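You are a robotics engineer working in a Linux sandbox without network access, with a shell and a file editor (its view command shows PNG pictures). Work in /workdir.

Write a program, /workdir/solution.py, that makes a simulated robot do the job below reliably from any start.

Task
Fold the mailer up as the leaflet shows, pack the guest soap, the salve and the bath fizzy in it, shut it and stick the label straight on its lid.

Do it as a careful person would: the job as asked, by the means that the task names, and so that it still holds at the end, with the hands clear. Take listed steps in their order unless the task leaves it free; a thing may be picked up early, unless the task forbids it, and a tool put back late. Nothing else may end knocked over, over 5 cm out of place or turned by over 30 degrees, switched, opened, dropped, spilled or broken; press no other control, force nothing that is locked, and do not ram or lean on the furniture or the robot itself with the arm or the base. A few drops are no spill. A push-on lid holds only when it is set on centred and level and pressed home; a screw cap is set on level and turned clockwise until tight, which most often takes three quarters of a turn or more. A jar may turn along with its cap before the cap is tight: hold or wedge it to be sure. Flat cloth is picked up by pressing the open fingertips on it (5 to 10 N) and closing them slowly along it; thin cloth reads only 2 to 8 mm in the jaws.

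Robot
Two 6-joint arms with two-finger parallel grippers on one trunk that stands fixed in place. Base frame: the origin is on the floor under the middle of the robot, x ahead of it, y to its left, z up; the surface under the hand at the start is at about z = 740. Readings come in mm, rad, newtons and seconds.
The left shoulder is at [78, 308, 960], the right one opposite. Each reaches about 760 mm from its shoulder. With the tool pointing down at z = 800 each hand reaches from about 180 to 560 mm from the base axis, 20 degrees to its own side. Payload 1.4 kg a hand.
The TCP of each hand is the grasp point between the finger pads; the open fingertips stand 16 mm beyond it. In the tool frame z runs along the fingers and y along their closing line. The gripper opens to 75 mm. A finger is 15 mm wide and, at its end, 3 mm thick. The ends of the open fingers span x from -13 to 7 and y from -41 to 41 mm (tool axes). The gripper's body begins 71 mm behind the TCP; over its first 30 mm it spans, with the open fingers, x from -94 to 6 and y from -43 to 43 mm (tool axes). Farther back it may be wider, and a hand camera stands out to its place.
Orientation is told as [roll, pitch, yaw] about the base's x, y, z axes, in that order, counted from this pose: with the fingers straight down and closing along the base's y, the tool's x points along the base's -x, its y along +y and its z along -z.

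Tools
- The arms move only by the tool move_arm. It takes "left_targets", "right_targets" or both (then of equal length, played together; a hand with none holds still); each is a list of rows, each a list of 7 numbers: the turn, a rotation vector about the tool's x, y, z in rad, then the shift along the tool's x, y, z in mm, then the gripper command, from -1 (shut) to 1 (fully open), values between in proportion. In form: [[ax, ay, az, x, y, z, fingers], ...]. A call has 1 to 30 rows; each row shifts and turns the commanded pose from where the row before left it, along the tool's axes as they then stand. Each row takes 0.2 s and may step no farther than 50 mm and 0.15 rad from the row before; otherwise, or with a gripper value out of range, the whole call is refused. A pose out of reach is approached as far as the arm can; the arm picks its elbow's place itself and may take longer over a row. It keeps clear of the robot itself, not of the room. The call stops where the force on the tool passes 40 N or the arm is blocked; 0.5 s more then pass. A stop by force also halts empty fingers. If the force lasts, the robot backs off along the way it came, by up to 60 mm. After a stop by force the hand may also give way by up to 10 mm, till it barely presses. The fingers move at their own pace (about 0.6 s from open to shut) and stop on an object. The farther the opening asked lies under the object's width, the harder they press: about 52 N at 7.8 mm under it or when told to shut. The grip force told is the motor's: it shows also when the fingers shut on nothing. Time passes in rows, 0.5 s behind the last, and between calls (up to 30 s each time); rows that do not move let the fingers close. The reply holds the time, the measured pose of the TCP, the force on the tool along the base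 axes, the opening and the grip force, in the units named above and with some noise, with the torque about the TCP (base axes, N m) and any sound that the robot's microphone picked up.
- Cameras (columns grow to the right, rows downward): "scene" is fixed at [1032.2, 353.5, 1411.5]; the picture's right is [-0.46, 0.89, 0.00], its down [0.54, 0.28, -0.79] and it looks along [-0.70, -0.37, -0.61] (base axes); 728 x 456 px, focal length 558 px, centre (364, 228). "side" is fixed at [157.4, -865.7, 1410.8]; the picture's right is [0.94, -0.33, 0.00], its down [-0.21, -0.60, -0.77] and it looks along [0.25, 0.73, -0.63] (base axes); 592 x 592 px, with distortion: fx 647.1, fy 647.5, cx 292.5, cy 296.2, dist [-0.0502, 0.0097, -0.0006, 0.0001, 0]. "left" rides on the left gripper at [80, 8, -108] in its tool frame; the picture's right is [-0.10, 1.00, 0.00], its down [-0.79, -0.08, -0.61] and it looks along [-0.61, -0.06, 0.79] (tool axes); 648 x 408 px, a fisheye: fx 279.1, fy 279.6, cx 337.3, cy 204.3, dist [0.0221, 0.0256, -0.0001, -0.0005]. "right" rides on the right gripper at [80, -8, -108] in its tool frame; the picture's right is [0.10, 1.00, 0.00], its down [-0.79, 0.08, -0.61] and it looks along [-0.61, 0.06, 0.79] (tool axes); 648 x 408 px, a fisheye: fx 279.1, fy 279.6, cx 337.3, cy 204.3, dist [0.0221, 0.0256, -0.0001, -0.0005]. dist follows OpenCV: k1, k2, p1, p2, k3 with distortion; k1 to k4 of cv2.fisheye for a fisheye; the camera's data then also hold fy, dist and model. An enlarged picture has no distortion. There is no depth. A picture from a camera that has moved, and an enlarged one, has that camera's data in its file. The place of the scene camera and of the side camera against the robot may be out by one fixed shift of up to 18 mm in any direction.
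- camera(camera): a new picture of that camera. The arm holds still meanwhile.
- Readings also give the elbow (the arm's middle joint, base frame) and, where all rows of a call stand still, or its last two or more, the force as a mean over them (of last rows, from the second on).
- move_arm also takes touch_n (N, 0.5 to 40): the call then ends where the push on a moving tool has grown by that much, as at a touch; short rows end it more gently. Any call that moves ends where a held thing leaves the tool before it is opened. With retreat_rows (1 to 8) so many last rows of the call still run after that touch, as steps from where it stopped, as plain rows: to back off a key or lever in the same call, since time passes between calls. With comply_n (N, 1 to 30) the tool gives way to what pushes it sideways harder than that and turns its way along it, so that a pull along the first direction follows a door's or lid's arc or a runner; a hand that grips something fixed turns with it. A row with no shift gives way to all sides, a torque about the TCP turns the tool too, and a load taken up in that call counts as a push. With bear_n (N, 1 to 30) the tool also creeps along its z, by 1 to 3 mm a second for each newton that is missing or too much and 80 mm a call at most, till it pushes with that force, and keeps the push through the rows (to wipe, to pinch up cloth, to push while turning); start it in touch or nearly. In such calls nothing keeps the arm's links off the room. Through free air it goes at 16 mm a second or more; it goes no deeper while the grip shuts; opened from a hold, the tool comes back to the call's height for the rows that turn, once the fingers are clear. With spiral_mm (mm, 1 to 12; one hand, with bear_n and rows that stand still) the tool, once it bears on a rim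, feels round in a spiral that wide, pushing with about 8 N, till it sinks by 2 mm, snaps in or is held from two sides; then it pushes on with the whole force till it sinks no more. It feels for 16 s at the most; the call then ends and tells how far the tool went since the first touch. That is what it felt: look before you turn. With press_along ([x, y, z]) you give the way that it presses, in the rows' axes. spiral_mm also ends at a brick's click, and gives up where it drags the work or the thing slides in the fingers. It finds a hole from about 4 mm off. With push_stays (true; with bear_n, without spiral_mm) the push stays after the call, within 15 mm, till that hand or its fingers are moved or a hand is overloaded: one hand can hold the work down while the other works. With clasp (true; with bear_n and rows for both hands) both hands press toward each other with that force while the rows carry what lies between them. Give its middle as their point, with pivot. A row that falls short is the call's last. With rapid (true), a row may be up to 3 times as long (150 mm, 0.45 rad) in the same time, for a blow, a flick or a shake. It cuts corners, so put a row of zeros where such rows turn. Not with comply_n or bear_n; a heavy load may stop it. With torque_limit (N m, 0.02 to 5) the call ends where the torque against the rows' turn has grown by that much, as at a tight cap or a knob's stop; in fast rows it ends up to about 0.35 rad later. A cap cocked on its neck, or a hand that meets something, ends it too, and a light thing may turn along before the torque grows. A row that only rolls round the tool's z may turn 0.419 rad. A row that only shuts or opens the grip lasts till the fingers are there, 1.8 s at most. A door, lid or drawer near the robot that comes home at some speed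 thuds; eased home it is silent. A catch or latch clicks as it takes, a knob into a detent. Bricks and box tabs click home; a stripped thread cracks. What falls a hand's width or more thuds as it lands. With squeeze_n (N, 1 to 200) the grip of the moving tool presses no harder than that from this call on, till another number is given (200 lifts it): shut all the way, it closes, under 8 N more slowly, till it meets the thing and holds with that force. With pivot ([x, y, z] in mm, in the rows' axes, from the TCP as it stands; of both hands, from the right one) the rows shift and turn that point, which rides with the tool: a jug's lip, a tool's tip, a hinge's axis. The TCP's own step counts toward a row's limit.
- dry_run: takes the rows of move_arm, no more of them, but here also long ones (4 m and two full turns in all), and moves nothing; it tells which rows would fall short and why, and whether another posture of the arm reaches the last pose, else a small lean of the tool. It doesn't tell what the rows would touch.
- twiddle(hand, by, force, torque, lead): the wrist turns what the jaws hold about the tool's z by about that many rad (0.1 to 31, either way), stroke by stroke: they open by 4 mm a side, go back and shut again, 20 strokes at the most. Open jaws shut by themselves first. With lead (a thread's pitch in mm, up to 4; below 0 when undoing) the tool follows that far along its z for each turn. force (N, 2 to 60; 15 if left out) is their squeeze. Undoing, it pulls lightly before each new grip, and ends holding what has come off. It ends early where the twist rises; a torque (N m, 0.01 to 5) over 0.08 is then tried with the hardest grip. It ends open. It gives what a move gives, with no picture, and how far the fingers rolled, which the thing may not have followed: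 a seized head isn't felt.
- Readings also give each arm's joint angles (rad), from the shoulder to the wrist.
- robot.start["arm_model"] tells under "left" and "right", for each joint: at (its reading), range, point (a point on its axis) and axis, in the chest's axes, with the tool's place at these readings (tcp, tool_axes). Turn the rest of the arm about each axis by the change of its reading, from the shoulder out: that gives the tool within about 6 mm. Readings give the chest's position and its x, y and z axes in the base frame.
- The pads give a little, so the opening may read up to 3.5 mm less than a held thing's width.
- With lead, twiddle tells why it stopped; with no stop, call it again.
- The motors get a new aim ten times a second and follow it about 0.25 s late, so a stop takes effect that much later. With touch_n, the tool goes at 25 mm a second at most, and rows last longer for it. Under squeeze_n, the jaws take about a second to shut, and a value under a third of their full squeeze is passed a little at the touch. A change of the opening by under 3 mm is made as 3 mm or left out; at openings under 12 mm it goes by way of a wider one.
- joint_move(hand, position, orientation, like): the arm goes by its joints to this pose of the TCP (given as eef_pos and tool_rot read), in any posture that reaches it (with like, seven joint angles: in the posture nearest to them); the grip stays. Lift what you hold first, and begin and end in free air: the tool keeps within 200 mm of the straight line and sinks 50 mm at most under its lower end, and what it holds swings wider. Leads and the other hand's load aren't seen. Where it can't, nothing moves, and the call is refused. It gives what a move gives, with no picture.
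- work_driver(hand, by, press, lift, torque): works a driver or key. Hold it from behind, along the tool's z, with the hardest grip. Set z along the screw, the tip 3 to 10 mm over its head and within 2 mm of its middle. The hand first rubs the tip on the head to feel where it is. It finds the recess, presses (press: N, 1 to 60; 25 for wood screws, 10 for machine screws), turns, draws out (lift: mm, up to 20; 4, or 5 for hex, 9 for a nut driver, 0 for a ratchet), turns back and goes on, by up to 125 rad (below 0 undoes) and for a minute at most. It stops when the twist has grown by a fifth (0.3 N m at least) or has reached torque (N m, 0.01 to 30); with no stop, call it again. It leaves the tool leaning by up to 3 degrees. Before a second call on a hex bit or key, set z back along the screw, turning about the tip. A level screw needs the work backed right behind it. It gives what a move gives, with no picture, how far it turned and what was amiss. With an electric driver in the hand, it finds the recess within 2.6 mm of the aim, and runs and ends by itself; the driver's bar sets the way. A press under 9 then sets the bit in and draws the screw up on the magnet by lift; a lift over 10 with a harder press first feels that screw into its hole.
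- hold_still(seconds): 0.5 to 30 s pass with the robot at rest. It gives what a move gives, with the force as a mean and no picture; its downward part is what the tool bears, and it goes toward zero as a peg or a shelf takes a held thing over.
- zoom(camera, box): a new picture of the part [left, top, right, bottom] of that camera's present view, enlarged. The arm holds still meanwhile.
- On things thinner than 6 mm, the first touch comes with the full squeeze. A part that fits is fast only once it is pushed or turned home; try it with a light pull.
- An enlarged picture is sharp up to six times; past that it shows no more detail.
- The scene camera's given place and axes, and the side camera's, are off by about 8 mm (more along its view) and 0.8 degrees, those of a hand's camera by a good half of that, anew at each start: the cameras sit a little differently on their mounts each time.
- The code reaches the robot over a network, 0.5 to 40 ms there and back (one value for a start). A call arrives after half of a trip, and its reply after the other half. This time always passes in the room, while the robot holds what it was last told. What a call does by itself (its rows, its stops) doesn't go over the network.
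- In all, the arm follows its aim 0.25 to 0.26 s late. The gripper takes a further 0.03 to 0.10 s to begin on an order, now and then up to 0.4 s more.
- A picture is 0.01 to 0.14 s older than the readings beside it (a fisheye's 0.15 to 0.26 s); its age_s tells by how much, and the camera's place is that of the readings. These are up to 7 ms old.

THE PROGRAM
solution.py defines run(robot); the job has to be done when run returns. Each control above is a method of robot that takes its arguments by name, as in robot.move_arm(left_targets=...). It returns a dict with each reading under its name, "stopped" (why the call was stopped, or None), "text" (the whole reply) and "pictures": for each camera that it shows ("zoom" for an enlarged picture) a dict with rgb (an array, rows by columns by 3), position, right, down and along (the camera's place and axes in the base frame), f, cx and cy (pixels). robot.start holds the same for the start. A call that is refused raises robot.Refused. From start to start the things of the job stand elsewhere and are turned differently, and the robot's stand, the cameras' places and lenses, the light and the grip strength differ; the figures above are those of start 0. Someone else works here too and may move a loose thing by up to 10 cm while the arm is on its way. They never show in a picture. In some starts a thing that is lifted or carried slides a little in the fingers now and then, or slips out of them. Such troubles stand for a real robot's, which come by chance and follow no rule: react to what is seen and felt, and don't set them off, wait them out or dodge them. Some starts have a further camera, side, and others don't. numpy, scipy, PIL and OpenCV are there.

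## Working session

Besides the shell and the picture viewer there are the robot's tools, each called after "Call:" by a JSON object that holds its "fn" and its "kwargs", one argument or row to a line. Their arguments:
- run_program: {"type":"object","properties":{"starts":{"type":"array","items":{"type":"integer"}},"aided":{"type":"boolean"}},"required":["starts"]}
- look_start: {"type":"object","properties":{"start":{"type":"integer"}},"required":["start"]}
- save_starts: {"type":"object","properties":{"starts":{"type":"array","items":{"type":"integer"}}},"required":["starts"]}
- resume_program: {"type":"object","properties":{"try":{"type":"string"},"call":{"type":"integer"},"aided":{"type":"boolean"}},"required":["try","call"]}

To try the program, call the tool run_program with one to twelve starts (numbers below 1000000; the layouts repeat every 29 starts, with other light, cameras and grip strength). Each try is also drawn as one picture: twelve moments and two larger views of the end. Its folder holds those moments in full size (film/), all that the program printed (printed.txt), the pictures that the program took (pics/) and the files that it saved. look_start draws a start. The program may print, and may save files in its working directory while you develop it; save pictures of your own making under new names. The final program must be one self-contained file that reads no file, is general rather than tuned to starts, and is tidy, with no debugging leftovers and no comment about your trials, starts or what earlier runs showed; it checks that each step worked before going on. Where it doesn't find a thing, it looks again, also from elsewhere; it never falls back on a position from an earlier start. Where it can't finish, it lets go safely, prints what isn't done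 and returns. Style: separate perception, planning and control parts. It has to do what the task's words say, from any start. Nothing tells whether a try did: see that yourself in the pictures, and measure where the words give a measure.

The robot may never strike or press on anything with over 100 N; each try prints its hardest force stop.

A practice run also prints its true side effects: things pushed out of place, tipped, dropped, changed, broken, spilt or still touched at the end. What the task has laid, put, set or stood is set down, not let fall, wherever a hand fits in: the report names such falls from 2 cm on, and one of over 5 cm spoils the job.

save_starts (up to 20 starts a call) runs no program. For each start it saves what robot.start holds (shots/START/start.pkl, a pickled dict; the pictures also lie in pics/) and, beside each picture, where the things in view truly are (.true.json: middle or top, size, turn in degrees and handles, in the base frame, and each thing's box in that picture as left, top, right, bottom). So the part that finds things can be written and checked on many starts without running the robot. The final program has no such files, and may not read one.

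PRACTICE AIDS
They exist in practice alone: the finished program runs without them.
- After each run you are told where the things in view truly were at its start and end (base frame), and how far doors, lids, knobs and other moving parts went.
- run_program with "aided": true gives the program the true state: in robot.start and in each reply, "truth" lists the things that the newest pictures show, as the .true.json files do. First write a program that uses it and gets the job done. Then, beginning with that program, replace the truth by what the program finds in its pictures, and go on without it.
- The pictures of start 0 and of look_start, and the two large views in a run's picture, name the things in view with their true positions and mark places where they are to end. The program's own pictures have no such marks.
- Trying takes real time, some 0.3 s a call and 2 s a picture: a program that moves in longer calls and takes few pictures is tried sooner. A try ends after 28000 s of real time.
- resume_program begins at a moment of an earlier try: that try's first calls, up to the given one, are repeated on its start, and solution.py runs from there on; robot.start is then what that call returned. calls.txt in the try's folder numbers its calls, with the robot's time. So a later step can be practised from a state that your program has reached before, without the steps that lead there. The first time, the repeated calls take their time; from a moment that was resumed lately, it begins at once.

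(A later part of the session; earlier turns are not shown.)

View /workdir/tmp/m.png

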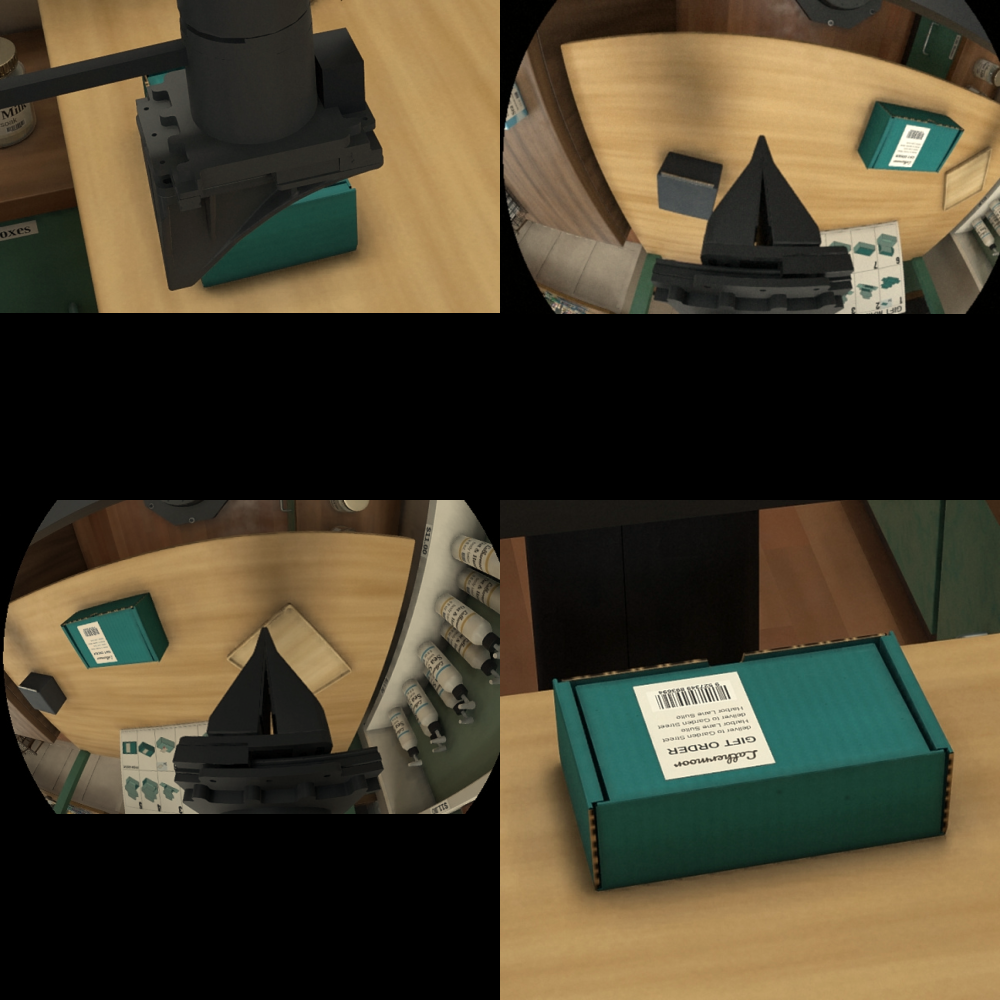

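View /workdir/runs/085_start2/p01_fail.png

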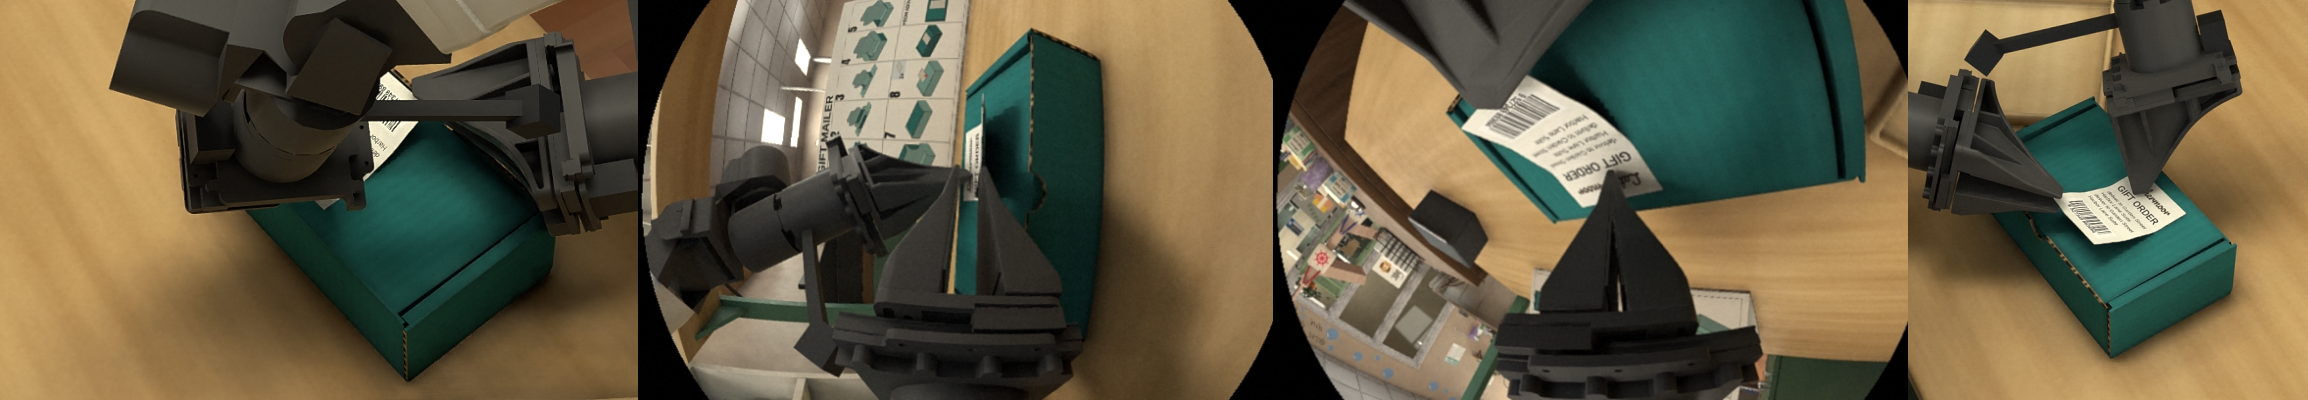

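```bash
cd /workdir && ./lg.sh 085 3 fold_right_ears | cut -c1-160; echo; ./lg.sh 085 1 fold_left_ears fold_left_side | head -22 | cut -c1-160
```

```text
===== fold_right_ears call 160
#167 take_front_wall L(-57,-70,36) F(0,0,3) g2.5 | front=66 back=55 | off 6,1,1
#169 take_front_wall L(-58,-49,44) F(-2,-4,3) g2.5 | front=96 | off 6,1,1 z4 tilt3
    plan_place ears 363,-61,-101 (-2) -> 363,-54,-91 (29) 7.9s
#170 carry L(-58,-49,44) F(-2,-4,2) g2.5 | off 6,1,1 z4 tilt3
#171 carry L(-57,-48,43) F(3,4,-1) g2.5 | off 6,3,0 z3 tilt2
#172 take_front_wall L(-58,-55,39) F(2,3,3) g2.5 | front=89 | off 5,2,0
#178   observe fold_ears right 365,-58,-91 moved 4,2,0 front=89(89)   1.1s
#179 fold_ears R(69,-31,31) F(1,1,1) g0.0 | rfe=153 | off -1,3,1
#180 held L(-62,-56,39) F(1,1,2) g2.5 R(69,-31,31) F(1,-1,2) g0.0 | off -1,3,1
#181 fold_ears R(162,-28,132) F(-1,-1,-3) g0.0 | rfe=90 | off -1,3,1
#187   observe fold_ears right 367,-57,-90 moved -1,2,1 back=54(55)   1.1s
#188 fold_ears R(67,54,43) F(1,-2,3) g0.0 | rbe=136 back=50 
#189 held L(-62,-58,39) F(1,2,3) g2.5 R(67,54,43) F(2,-3,2) g0.0 
#190 fold_ears R(167,37,139) F(-1,0,-3) g0.0 | rbe=79 
#196   observe fold_right_ears right 366,-57,-90 moved 0,-1,0 back=49(50)   1.0s
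#197 fold_right_ears R(70,37,75) F(0,0,2) g24.4 
#198 fold_right_ears R(71,0,49) F(-1,-3,13) g23.8 | rfe=92 back=86 
#199 leave_front_wall L(-85,-63,70) F(3,3,-1) g43.7 
===== fold_left_ears call 200
#206   observe fold_ears left 366,-57,-90 moved 0,0,0 front=89(89)  
#207 fold_ears L(-74,-29,31) F(-3,-1,1) g0.0 | lfe=142 
#208 held L(-74,-29,30) F(-1,0,2) g0.0 R(72,0,49) F(1,-1,13) g23.8 
#209 fold_ears L(-165,-32,132) F(0,0,-2) g0.0 
#215   observe fold_ears left 366,-57,-90 moved 0,0,0 back=85(86)   1.0s
#216 fold_ears L(-74,27,35) F(-4,-3,2) g0.0 | lbe=132 lfe=83 
#217 held L(-74,27,35) F(-2,-2,0) g0.0 R(72,0,49) F(0,-1,13) g23.8 
#218 fold_ears L(-171,17,131) F(2,0,-4) g0.0 
#225 fold_left_ears L(-97,2,6) F(4,2,0) g2.2 | lfe=89 lbe=88 
#227 fold_left_ears R(100,0,102) F(0,2,-3) g24.4 | rfe=90 
===== fold_right_side call 228
#234   observe raise_side right 366,-57,-90 moved 0,0,0 front=89(89) back=85(86)  
#235 raise_side L(-98,2,6) F(4,3,0) g2.0 | lo=9 | off -1,0,0 z15 tilt9
#236 raise_side R(189,-1,21) F(2,0,1) g40.3 | rt=-2 ro=-5 | off -1,0,0 z14 tilt8
#237 raise_side R(181,-1,48) F(1,4,-1) g2.2 L(-95,2,7) F(-3,-2,1) g2.2 | ri=23 lo=1 rt=18 ro=12 | off 2,2,0 z3 tilt1
#239 raise_side R(89,-4,103) F(5,1,1) g2.2 | ri=5 rt=4 ro=90 rbe=90 | off 0,5,-2 z4 tilt3
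#240 held L(-97,8,9) F(-2,-3,5) g2.2 R(88,-3,103) F(2,1,2) g2.2 | off 0,6,-1 z4 tilt3
#241 raise_side R(153,-9,119) F(-1,0,-4) g20.2 | lbe=77 ri=9 rt=6 front=62 ro=50 | off 2,3,1
#247   observe roll_side right 368,-58,-89 moved 1,2,1    1.1s
   !![248] stopped in row 23 (right hand): the force on the tool passed its limit at 49 N (the readings are from after the stop); 
FAILED fold_right_side an arm was held up (stopped in row 23 (right hand): the force on the tool passed its limit at 49 N (the readings are from after
#248 at L(-100,4,8) F(0,0,3) g0.6 R(62,-11,55) F(7,-3,18) g33.6 | rt=41 ri=41 lfe=93 rfe=131 ro=105 rbe=122 | off -7,6,2

===== fold_left_ears call 213
#219   observe fold_ears left 364,-59,-91 moved 0,0,0 front=87(89)   1.1s
#220 fold_ears L(-74,-28,31) F(-5,-3,1) g0.0 | lfe=142 | off 0,1,-1
#221 held L(-74,-28,31) F(-5,-4,2) g0.0 R(72,0,48) F(0,0,12) g23.8 | off 0,1,-1
#222 fold_ears L(-165,-33,131) F(1,0,-2) g0.0 | off 0,1,-1
#228   observe fold_ears left 365,-59,-91 moved 0,1,0 back=87(88)   1.0s
#229 fold_ears L(-73,26,33) F(-3,-4,4) g0.0 | lbe=128 lfe=82 | off -1,-2,0
#230 held L(-73,26,33) F(-2,-4,3) g0.0 R(72,-1,48) F(0,0,12) g23.8 | off -1,-2,0
#231 fold_ears L(-171,16,129) F(1,1,-4) g0.0 | off -1,-2,0
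#237   observe fold_left_ears left 364,-58,-90 moved 0,-1,1    1.2s
#238 fold_left_ears L(-96,3,6) F(-3,-4,0) g2.3 | lfe=88 lbe=88 
#240 fold_left_ears R(99,1,103) F(2,3,-4) g24.3 | rfe=89 
===== fold_right_side call 241
#247   observe raise_side right 363,-58,-91 moved 0,0,0 front=88(89) back=88(88)   1.0s
#248 raise_side L(-97,4,6) F(3,2,0) g2.3 | lo=8 | off -1,1,0 z15 tilt8
#249 raise_side R(189,0,21) F(1,0,1) g40.5 | rt=-2 ro=-5 | off -1,1,0 z14 tilt8
#250 raise_side R(181,1,48) F(1,4,0) g2.1 L(-94,4,6) F(-3,-2,2) g2.3 | ri=23 lo=1 rt=18 ro=11 | off 1,3,0 z2 tilt1
#252 raise_side R(89,-3,102) F(6,0,0) g2.3 | ri=5 lfe=90 lbe=90 rt=4 ro=90 rbe=90 | off 0,2,-2 z3 tilt2
#253 held L(-95,7,8) F(-2,-3,6) g2.3 R(88,-2,102) F(5,-1,0) g2.1 | off 0,3,-2 z3 tilt2
#254 raise_side R(153,-8,120) F(0,0,-3) g20.1 | ri=9 rt=6 | off 0,3,1 z2 tilt1
#260   observe roll_side right 366,-59,-89 moved 1,2,1    1.0s
#261 roll_side R(78,-18,34) F(3,-4,4) g33.1 | rt=99 ri=36 | off -5,2,-1
```

View /workdir/runs/085_start3/p01_fail.png

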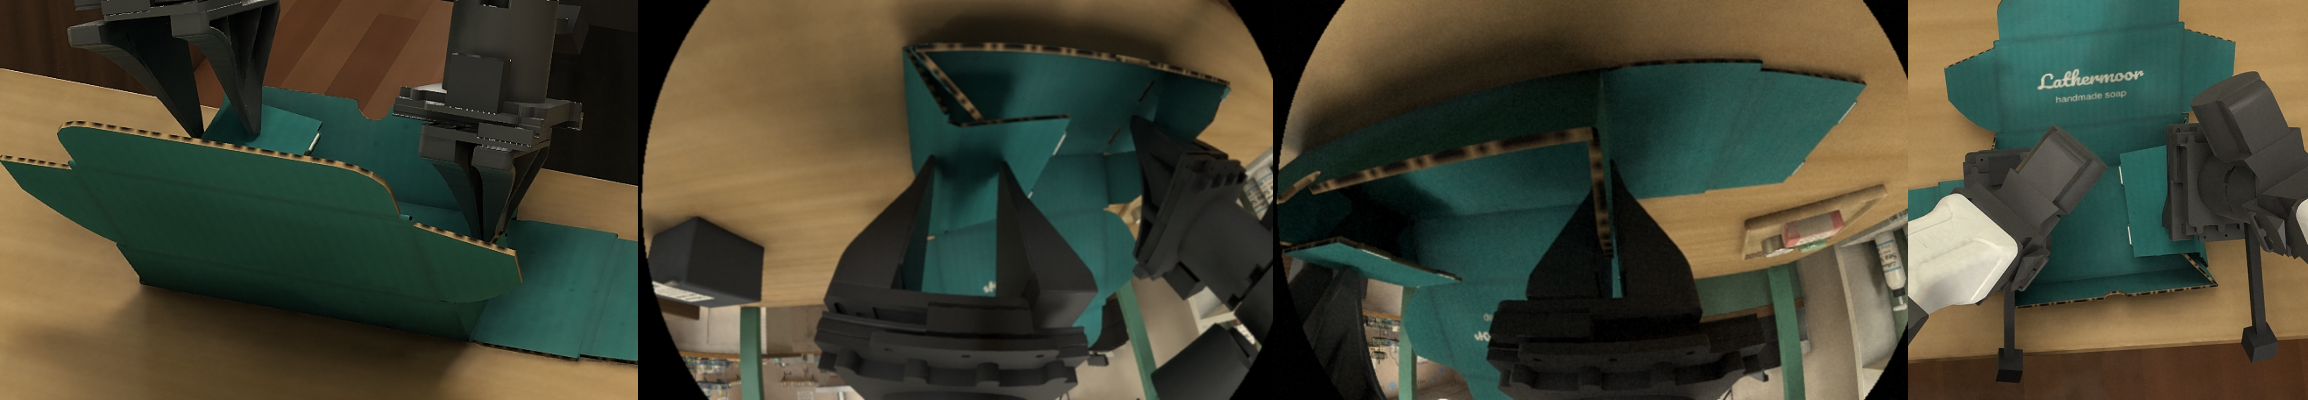

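```bash
cd /workdir && grep -a -l 'left the tool' runs/0[678]*/log.txt | tr '\n' ' '; echo; ./lg.sh 085 4 shut_lid | cut -c1-150; ./lg.sh 085 17 lock_sides | cut -c1-150 | head -14; ./lg.sh 085 4 lock_sides pack | grep -a -B3 -A2 '!!.*reach' | cut -c1-150 | head -12
```

```text
runs/060_start3/log.txt runs/063_start3/log.txt runs/064_start3/log.txt runs/068_start3/log.txt runs/079_start3/log.txt runs/079_start7/log.txt runs/083_start3/log.txt runs/083_start5/log.txt runs/085_start1/log.txt runs/085_start17/log.txt runs/085_start2/log.txt runs/085_start4/log.txt 
===== shut_lid call 543
   !![550] stopped in row 9 (left hand): the arm was blocked (arm near the other arm); 
FAILED shut_lid an arm was held up (stopped in row 9 (left hand): the arm was blocked (arm near the other arm); 
#550 at L(-87,29,101) F(-1,-1,0) g2.1 R(38,49,196) F(-4,3,4) g59.7 | tuck=75 
===== lock_sides call 316
#317 seat_side L(-93,-22,23) F(-5,-2,2) g9.0 | lt=71 | off 2,0,0 z5 tilt4
#318 seat_side L(-92,-23,22) F(0,0,10) g9.0 | li=109 | off 2,0,0 z5 tilt4
#319 seat_side L(-93,-23,20) F(0,-1,16) g9.0 | off 3,-1,0 z4 tilt4
#320 seat_side L(-94,-23,16) F(-2,-2,21) g9.2 | li=104 lt=76 | off 3,-2,-1 z3 tilt1
#321 let_go L(-104,-67,93) F(0,1,-3) g45.2 | off 3,-3,0 z4 tilt1
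#327   observe seat_side None 367,-84,-93 moved 1,-4,0 lo=89(90)  
   !![334] left hand out of reach, approached as far as the arm can: row 4 (row 4: the arm would meet the other arm; short by 5.0 mm and 0.0 rad)
#334 latch_side L(-93,-8,73) F(-1,-2,2) g0.0 | off 1,0,0 z4 tilt1
   !![336] left hand out of reach, approached as far as the arm can: row 2 (row 2: the arm would meet the other arm; short by 4.0 mm and 0.0 rad)
   !![338] left hand out of reach, approached as far as the arm can: row 1 (row 1: the arm would meet the other arm; short by 9.0 mm and 0.017 rad)
   !![340] left hand out of reach, approached as far as the arm can: row 1 (row 1: the arm would meet the other arm; short by 12.0 mm and 0.035 rad)
   !![342] left hand out of reach, approached as far as the arm can: row 1 (row 1: the arm would meet the other arm; short by 14.0 mm and 0.035 rad)
   !![344] left hand out of reach, approached as far as the arm can: row 1 (row 1: the arm would meet the other arm; short by 20.0 mm and 0.035 rad)
   !![357] heard: click, click
#357 seat_side R(94,-20,21) F(1,-1,18) g9.3 | ri=100 rt=80 | off 0,-1,-1 z2 tilt1
#358 seat_side R(95,-20,20) F(2,-2,13) g9.2 | off 0,-1,-1 z2 tilt1
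   !![359] right hand out of reach, approached as far as the arm can: row 1 (row 1: the arm would meet the robot's body; short by 4.0 mm and 0.0 rad)
   !![361] right hand out of reach, approached as far as the arm can: row 1 (row 1: the arm would meet the robot's body; short by 6.0 mm and 0.035 rad
   !![363] right hand out of reach, approached as far as the arm can: row 1 (row 1: the arm would meet the robot's body; short by 6.0 mm and 0.017 rad
   !! refused joint_move it found no way there; nothing moved
#364 let_go R(100,-69,101) F(0,2,-4) g45.2 | front=89 | off 2,-4,-1 z2 tilt1
```

```bash
cd /workdir && grep -l dry_run exp/*.py | tr '\n' ' '; grep -a -h -m3 'would' runs/0[0-3]*/printed.txt runs/0[0-3]*/log.txt 2>/dev/null | cut -c1-420 | head -5; grep -n 'beam\|column\|mast\|chest' sim.py | cut -c1-260 | head; cat > tmp/q4.py <<'E'
from vw import *
def pairs():
    P={}
    P['catch']=(catch_front_wall()+[anchor_front_wall(62)],[holding_flap(28,30,10),holding_flap(50,25,10)])
    P['heave2']=([anchor_front_wall(62)],swing_lid((56,32,30),(108,-7,30))+leave_flap((80,0,30)))
    P['Rears']=([holding_front(90)],sum(fold_ear('front',88,142)+fold_ear('back',55,142),[])+stand_back_wall(52))
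    P['Lears']=(sum(fold_ear('front',88,132)+fold_ear('back',87,132),[])+take_ears(),[bridging_ears(87)])
    W=scoop_wing()+raise_wing()+leave_wing()+roll_wing()+squeeze_wing()
    P['Rwing']=([holding_ears()],W); P['Lwing']=(W,[holding_side()])
    P['Llatch']=(pressing_side(0),[holding_side()]); P['Rlatch']=(take_side(),pressing_side(0)+take_side())
    F=sum(fold_ear('lid',89,160),[])+square_flap(91)
    P['Rflap']=(clamp_tuck()[-1:],F); P['Lflap']=(F,clamp_tuck()[-1:])
    P['tuck']=(square_flap(91)[-1:],[holding_tuck(0,t,35) for t in (0,40,80)]+[holding_tuck(0,44,35).but(back=55,opening=36)])
    P['roll']=(square_flap(91)[-1:],roll_tuck()); P['release']=(square_flap(91)[:1],roll_tuck()[-1:])
    return P
def balls(h,box,s): s=for_hand(h,[s])[0]; return arm_balls(h,joint_angles(h,box@s.pose),s.opening)
if __name__=='__main__':
  for n,(A,B) in pairs().items():
    out=''
    for p in ((375,13,-91),(365,-55,-91),(367,-86,-93),(360,-150,-92),(385,-65,-84)):
        box=on_table(*p); BA=[balls('left',box,s) for s in A]; BB=[balls('right',box,s) for s in B]
        g=np.array([[gap_between(a,b) for b in BB] for a in BA]); i,j=np.unravel_index(g.argmin(),g.shape)
        D=cdist(BA[i][:,:3],BB[j][:,:3])-BA[i][:,3:]-BB[j][:,3]; out+=f' | {g.min():3.0f} s{i},{j} b%d,%d'%np.unravel_index(D.argmin(),D.shape)
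    print(f'{n:8s}',out)
E
./py tmp/q4.py
```

```text
exp/e1.py right hand would fall short: row 1 (row 1: joint 4 at its end (1 is at the shoulder); short by 331.0 mm and 0.0 rad; no clear posture reaches the last pose from here)
   [80] right hand out of reach, approached as far as the arm can: row 4 (row 4: the arm would meet the robot's body; short by 13.0 mm and 0.0 rad)
-50 750 90 0 right hand would fall short: row 3 (row 3: joint 6 at its end (1 is at the shoulder); short by 351.0 mm and 0.017 rad; no clear posture reaches the last pose from here)
-50 750 90 -35 right hand would fall short: row 2, 3 (row 2: joint 6 at its end (1 is at the shoulder); short by 5.0 mm and 0.052 rad; no clear posture reaches the last pose from here)
-50 750 90 -60 right hand would fall short: row 3 (row 3: joint 6 at its end (1 is at the shoulder); short by 313.0 mm and 0.0 rad; no clear posture reaches the last pose from here)
49:        W.append(f'<geom name="table" type="plane" size="2 2 1" pos="0 0 .74" friction="{mu[1]}" rgba=".75 .6 .38 1"/>'+boxg('beam',(-100,-440,790),(160,440,855),'group="4" rgba=".2 .2 .22 1"'))
71:        if not hasattr(s,'gl'): s.gl=[[i for i in range(s.m.ngeom) if s.m.geom_contype[i]==c and 'fin0' not in s.m.geom(i).name] for c in(2,4)]; s.beam=s.m.geom('beam').id
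73:        for A,B in((s.gl[0],s.gl[1]),([g for g in s.gl[0]+s.gl[1] if 'upper' not in s.m.geom(g).name],[s.beam])):
catch     | 216 s5,1 b5,10 | 199 s0,0 b25,26 | 192 s0,0 b25,26 | 162 s0,0 b25,26 | 158 s5,0 b25,26
heave2    | 145 s0,7 b5,21 | 145 s0,7 b25,6 | 145 s0,7 b25,6 | 144 s0,7 b25,6 | 144 s0,7 b25,6
Rears     |  25 s0,9 b24,6 |  25 s0,9 b24,6 |  25 s0,9 b24,6 |  25 s0,9 b24,6 |  25 s0,9 b24,6
Lears     |  98 s9,0 b17,11 |  98 s9,0 b17,11 |  98 s9,0 b17,11 |  93 s9,0 b25,0 |  93 s9,0 b25,0
Rwing     |  23 s0,26 b25,25 |  23 s0,26 b25,25 |  25 s0,26 b25,25 |  32 s0,26 b25,25 |  29 s0,26 b25,25
Lwing     |  21 s26,0 b25,25 |  21 s26,0 b25,25 |  24 s26,0 b25,25 |  33 s26,0 b25,25 |  29 s26,0 b25,25
Llatch    |  15 s2,0 b25,25 |  12 s2,0 b25,25 |  13 s2,0 b25,25 |  18 s2,0 b25,25 |  15 s2,0 b25,25
Rlatch    |  13 s1,2 b25,25 |  16 s1,2 b25,25 |  16 s1,0 b25,6 |  11 s1,0 b25,6 |  11 s1,0 b25,6
Rflap     |  61 s0,18 b6,6 |  61 s0,18 b6,6 |  61 s0,18 b6,6 |  57 s0,18 b6,6 |  61 s0,18 b6,6
Lflap     |  61 s18,0 b6,6 |  61 s18,0 b6,6 |  61 s18,0 b6,6 |  61 s18,0 b6,6 |  61 s18,0 b6,6
tuck      |  39 s0,2 b25,5 |  32 s0,2 b25,5 |  33 s0,2 b25,5 |  27 s0,2 b25,5 |  26 s0,2 b25,5
roll      |  15 s0,4 b6,24 |  15 s0,4 b6,24 |  15 s0,4 b6,24 |  15 s0,4 b6,24 |  15 s0,4 b6,24
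release   |  49 s0,0 b24,6 |  49 s0,0 b24,6 |  49 s0,0 b24,6 |  49 s0,0 b24,6 |  49 s0,0 b24,6
```

```bash
cd /workdir && cat > exp/e51.py <<'E'
def dry(job,paths):
    rig=job.rig; T={}
    for h,tips in paths.items():
        tcps=[t@pose(-TIP_FROM_TCP) for t in [rig.command[h]]+[rig.models[h].read_pose(t) for t,_ in tips]]
        T[f'{h}_targets']=[[*rotation_vector((inverse(a)@b)[:3,:3]).tolist(),*(inverse(a)@b)[:3,3].tolist(),float(2*o/75-1)] for a,b,(_,o) in zip(tcps,tcps[1:],tips)]
    return rig.robot.dry_run(**T)['text']
def run(robot):
    job=begin(robot); out=[]; rng=np.random.default_rng(1)
    W=roll_wing()+squeeze_wing()
    P={'Rears':(holding_front(90),fold_ear('front',88,142)[0][9]),'Rwing':(holding_ears(),W[6]),'Rwing2':(holding_ears(),W[7]),'Lwing':(W[7],holding_side()),'Llatch':(pressing_side(0)[2],holding_side()),
       'Rlatch':(holding_side(),pressing_side(0)[2]),'sides':(holding_side(),holding_side()),'tuck':(square_flap(91)[-1],holding_tuck(0,80,35)),'flap':(clamp_tuck()[-1],square_flap(91)[-1])}
    for i in range(1,6): P[f'roll{i}']=(square_flap(91)[-1],roll_tuck()[i])
    for n,(a,b) in P.items():
        for p in ((375,13,-91),(367,-86,-93),(365,-150,-90)):
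            box=on_table(*p); A=box@for_hand('left',[a])[0].pose; B=box@b.pose; d=box[:3,0]
            sh=np.r_[-60,-60,np.linspace(-20,34,28)]+(30 if n=='flap' else 0)
            paths={'left':[(pose(s*d+(0,0,60*(i==0)))@A,a.opening) for i,s in enumerate(sh)],'right':[(pose((0,0,60*(i==0)))@B,b.opening) for i in range(30)]}
            try: t=dry(job,paths)
            except robot.Refused as e: t=str(e)
            out.append(('arms',n,p,paths,t))
    for k in range(150):
        h=HANDS[k%2]; y=-SIDE[h]*rng.uniform(-40,330); head=rng.uniform(-180,180); lean=rng.uniform(-55,25),rng.uniform(-35,35)
        tip=grip((340,y,TABLE_Z+rng.uniform(5,130)),head,lean); op=rng.choice([0,40])
        tips=[pose((-x,0,60*(i==0)))@tip for i,x in enumerate(np.r_[-60,-60,np.linspace(-50,139,28)])]
        if min(joint_margin(h,t) for t in tips[::5])<0.1: continue
        try: t=dry(job,{h:[(t,op) for t in tips]})
        except robot.Refused as e: t=str(e)
        out.append(('body',h,op,tips,t))
    pickle.dump(out,open('dry.pkl','wb')); say(out[0][-1][:500]); say(out[-1][-1][:500]); say(len(out))
E
python build.py exp/e51.py runs/085_start4/ck_explore.pkl
```

```text
resume at call 70
```

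Call:
{"fn": "resume_program", "kwargs": {
  "try": "085_start4",
  "call": 70,
  "aided": true
}}

```text
start 4: the program ran to its end; ended at 111 s after 105 calls; force stops 0; side effects: none; picture: runs/086_start4/film.png
truly, at the start (base frame, mm): mailer middle [323.0, -90.0, 741.0], turned -118.0 degrees; guest soap middle [416.0, 209.0, 757.0], turned 154.0 degrees; mailer inside top [326.0, -92.0, 743.0], turned -118.0 degrees; salve middle [478.0, 255.0, 756.0], turned 146.0 degrees; bath fizzy middle [443.0, 328.0, 756.0], turned -29.0 degrees; label middle [447.0, -443.0, 815.0], turned -106.0 degrees; mailer back wall middle [398.0, -130.0, 741.0], turned to -0.0 degrees (shut 90.0, open 0.0); mailer right back ear middle [340.0, -235.0, 741.0], turned to 0.0 degrees (shut 90.0, open 0.0); mailer right outer wall middle [262.0, -202.0, 741.0], turned to -0.0 degrees (shut 90.0, open 0.0); mailer right lid wing middle [422.0, -266.0, 741.0], turned to 0.0 degrees (shut 90.0, open 0.0); mailer lid middle [472.0, -170.0, 741.0], turned to -0.0 degrees (shut 90.0, open 0.0); gift order tray middle [442.0, 257.0, 747.0], turned 151.0 degrees; mailer left inner wall middle [413.0, 79.0, 741.0], turned to 0.0 degrees (shut 90.0, open 0.0); mailer right wall top middle [247.0, -231.0, 741.0], turned to 0.0 degrees (shut 90.0, open 0.0); mailer left front ear middle [305.0, 55.0, 741.0], turned to -0.0 degrees (shut 90.0, open 0.0); mailer left wall top middle [398.0, 51.0, 741.0], turned to 0.0 degrees (shut 90.0, open 0.0)
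truly, at the end (base frame, mm): mailer middle [323.0, -90.0, 741.0], turned -118.0 degrees; guest soap middle [416.0, 209.0, 757.0], turned 154.0 degrees; mailer inside top [326.0, -92.0, 743.0], turned -118.0 degrees; salve middle [478.0, 255.0, 756.0], turned 146.0 degrees; bath fizzy middle [443.0, 328.0, 756.0], turned -29.0 degrees; label middle [447.0, -443.0, 815.0], turned -106.0 degrees; mailer right inner wall middle [232.0, -259.0, 741.0], turned to 0.0 degrees (shut 90.0, open 0.0); mailer right wall top middle [247.0, -231.0, 741.0], turned to 0.0 degrees (shut 90.0, open 0.0); mailer right back ear middle [340.0, -235.0, 741.0], turned to 0.0 degrees (shut 90.0, open 0.0); mailer right outer wall middle [262.0, -202.0, 741.0], turned to -0.0 degrees (shut 90.0, open 0.0); mailer right lid wing middle [422.0, -266.0, 741.0], turned to 0.0 degrees (shut 90.0, open 0.0); gift order tray middle [442.0, 257.0, 747.0], turned 151.0 degrees; mailer right front ear middle [192.0, -156.0, 741.0], turned to -0.0 degrees (shut 90.0, open 0.0); body lotion bottle middle [317.0, 564.0, 842.0], turned 1.0 degrees; mailer back wall middle [398.0, -130.0, 741.0], turned to -0.0 degrees (shut 90.0, open 0.0); body wash bottle middle [318.0, 568.0, 1155.0], turned -3.0 degrees
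truly, parts that move: mailer back wall turns from 90 (shut) to 0 (open) degrees: -0 at the start, -0 to -0 on the way, -0 at the end; mailer right back ear turns from 90 (shut) to 0 (open) degrees: 0 at the start, 0 to 0 on the way, 0 at the end; mailer right outer wall turns from 90 (shut) to 0 (open) degrees: -0 at the start, -0 to -0 on the way, -0 at the end; mailer right lid wing turns from 90 (shut) to 0 (open) degrees: 0 at the start, 0 to 0 on the way, 0 at the end; mailer lid turns from 90 (shut) to 0 (open) degrees: -0 at the start, -0 to -0 on the way, -0 at the end; mailer left inner wall turns from 90 (shut) to 0 (open) degrees: 0 at the start, 0 to 0 on the way, 0 at the end; mailer right wall top turns from 90 (shut) to 0 (open) degrees: 0 at the start, 0 to 0 on the way, 0 at the end; mailer left front ear turns from 90 (shut) to 0 (open) degrees: -0 at the start, -0 to -0 on the way, -0 at the end
```

```bash
cd /workdir; cat runs/086_start4/log.txt | cut -c1-600
```

```text
every row is in reach
every row is in reach
105
```

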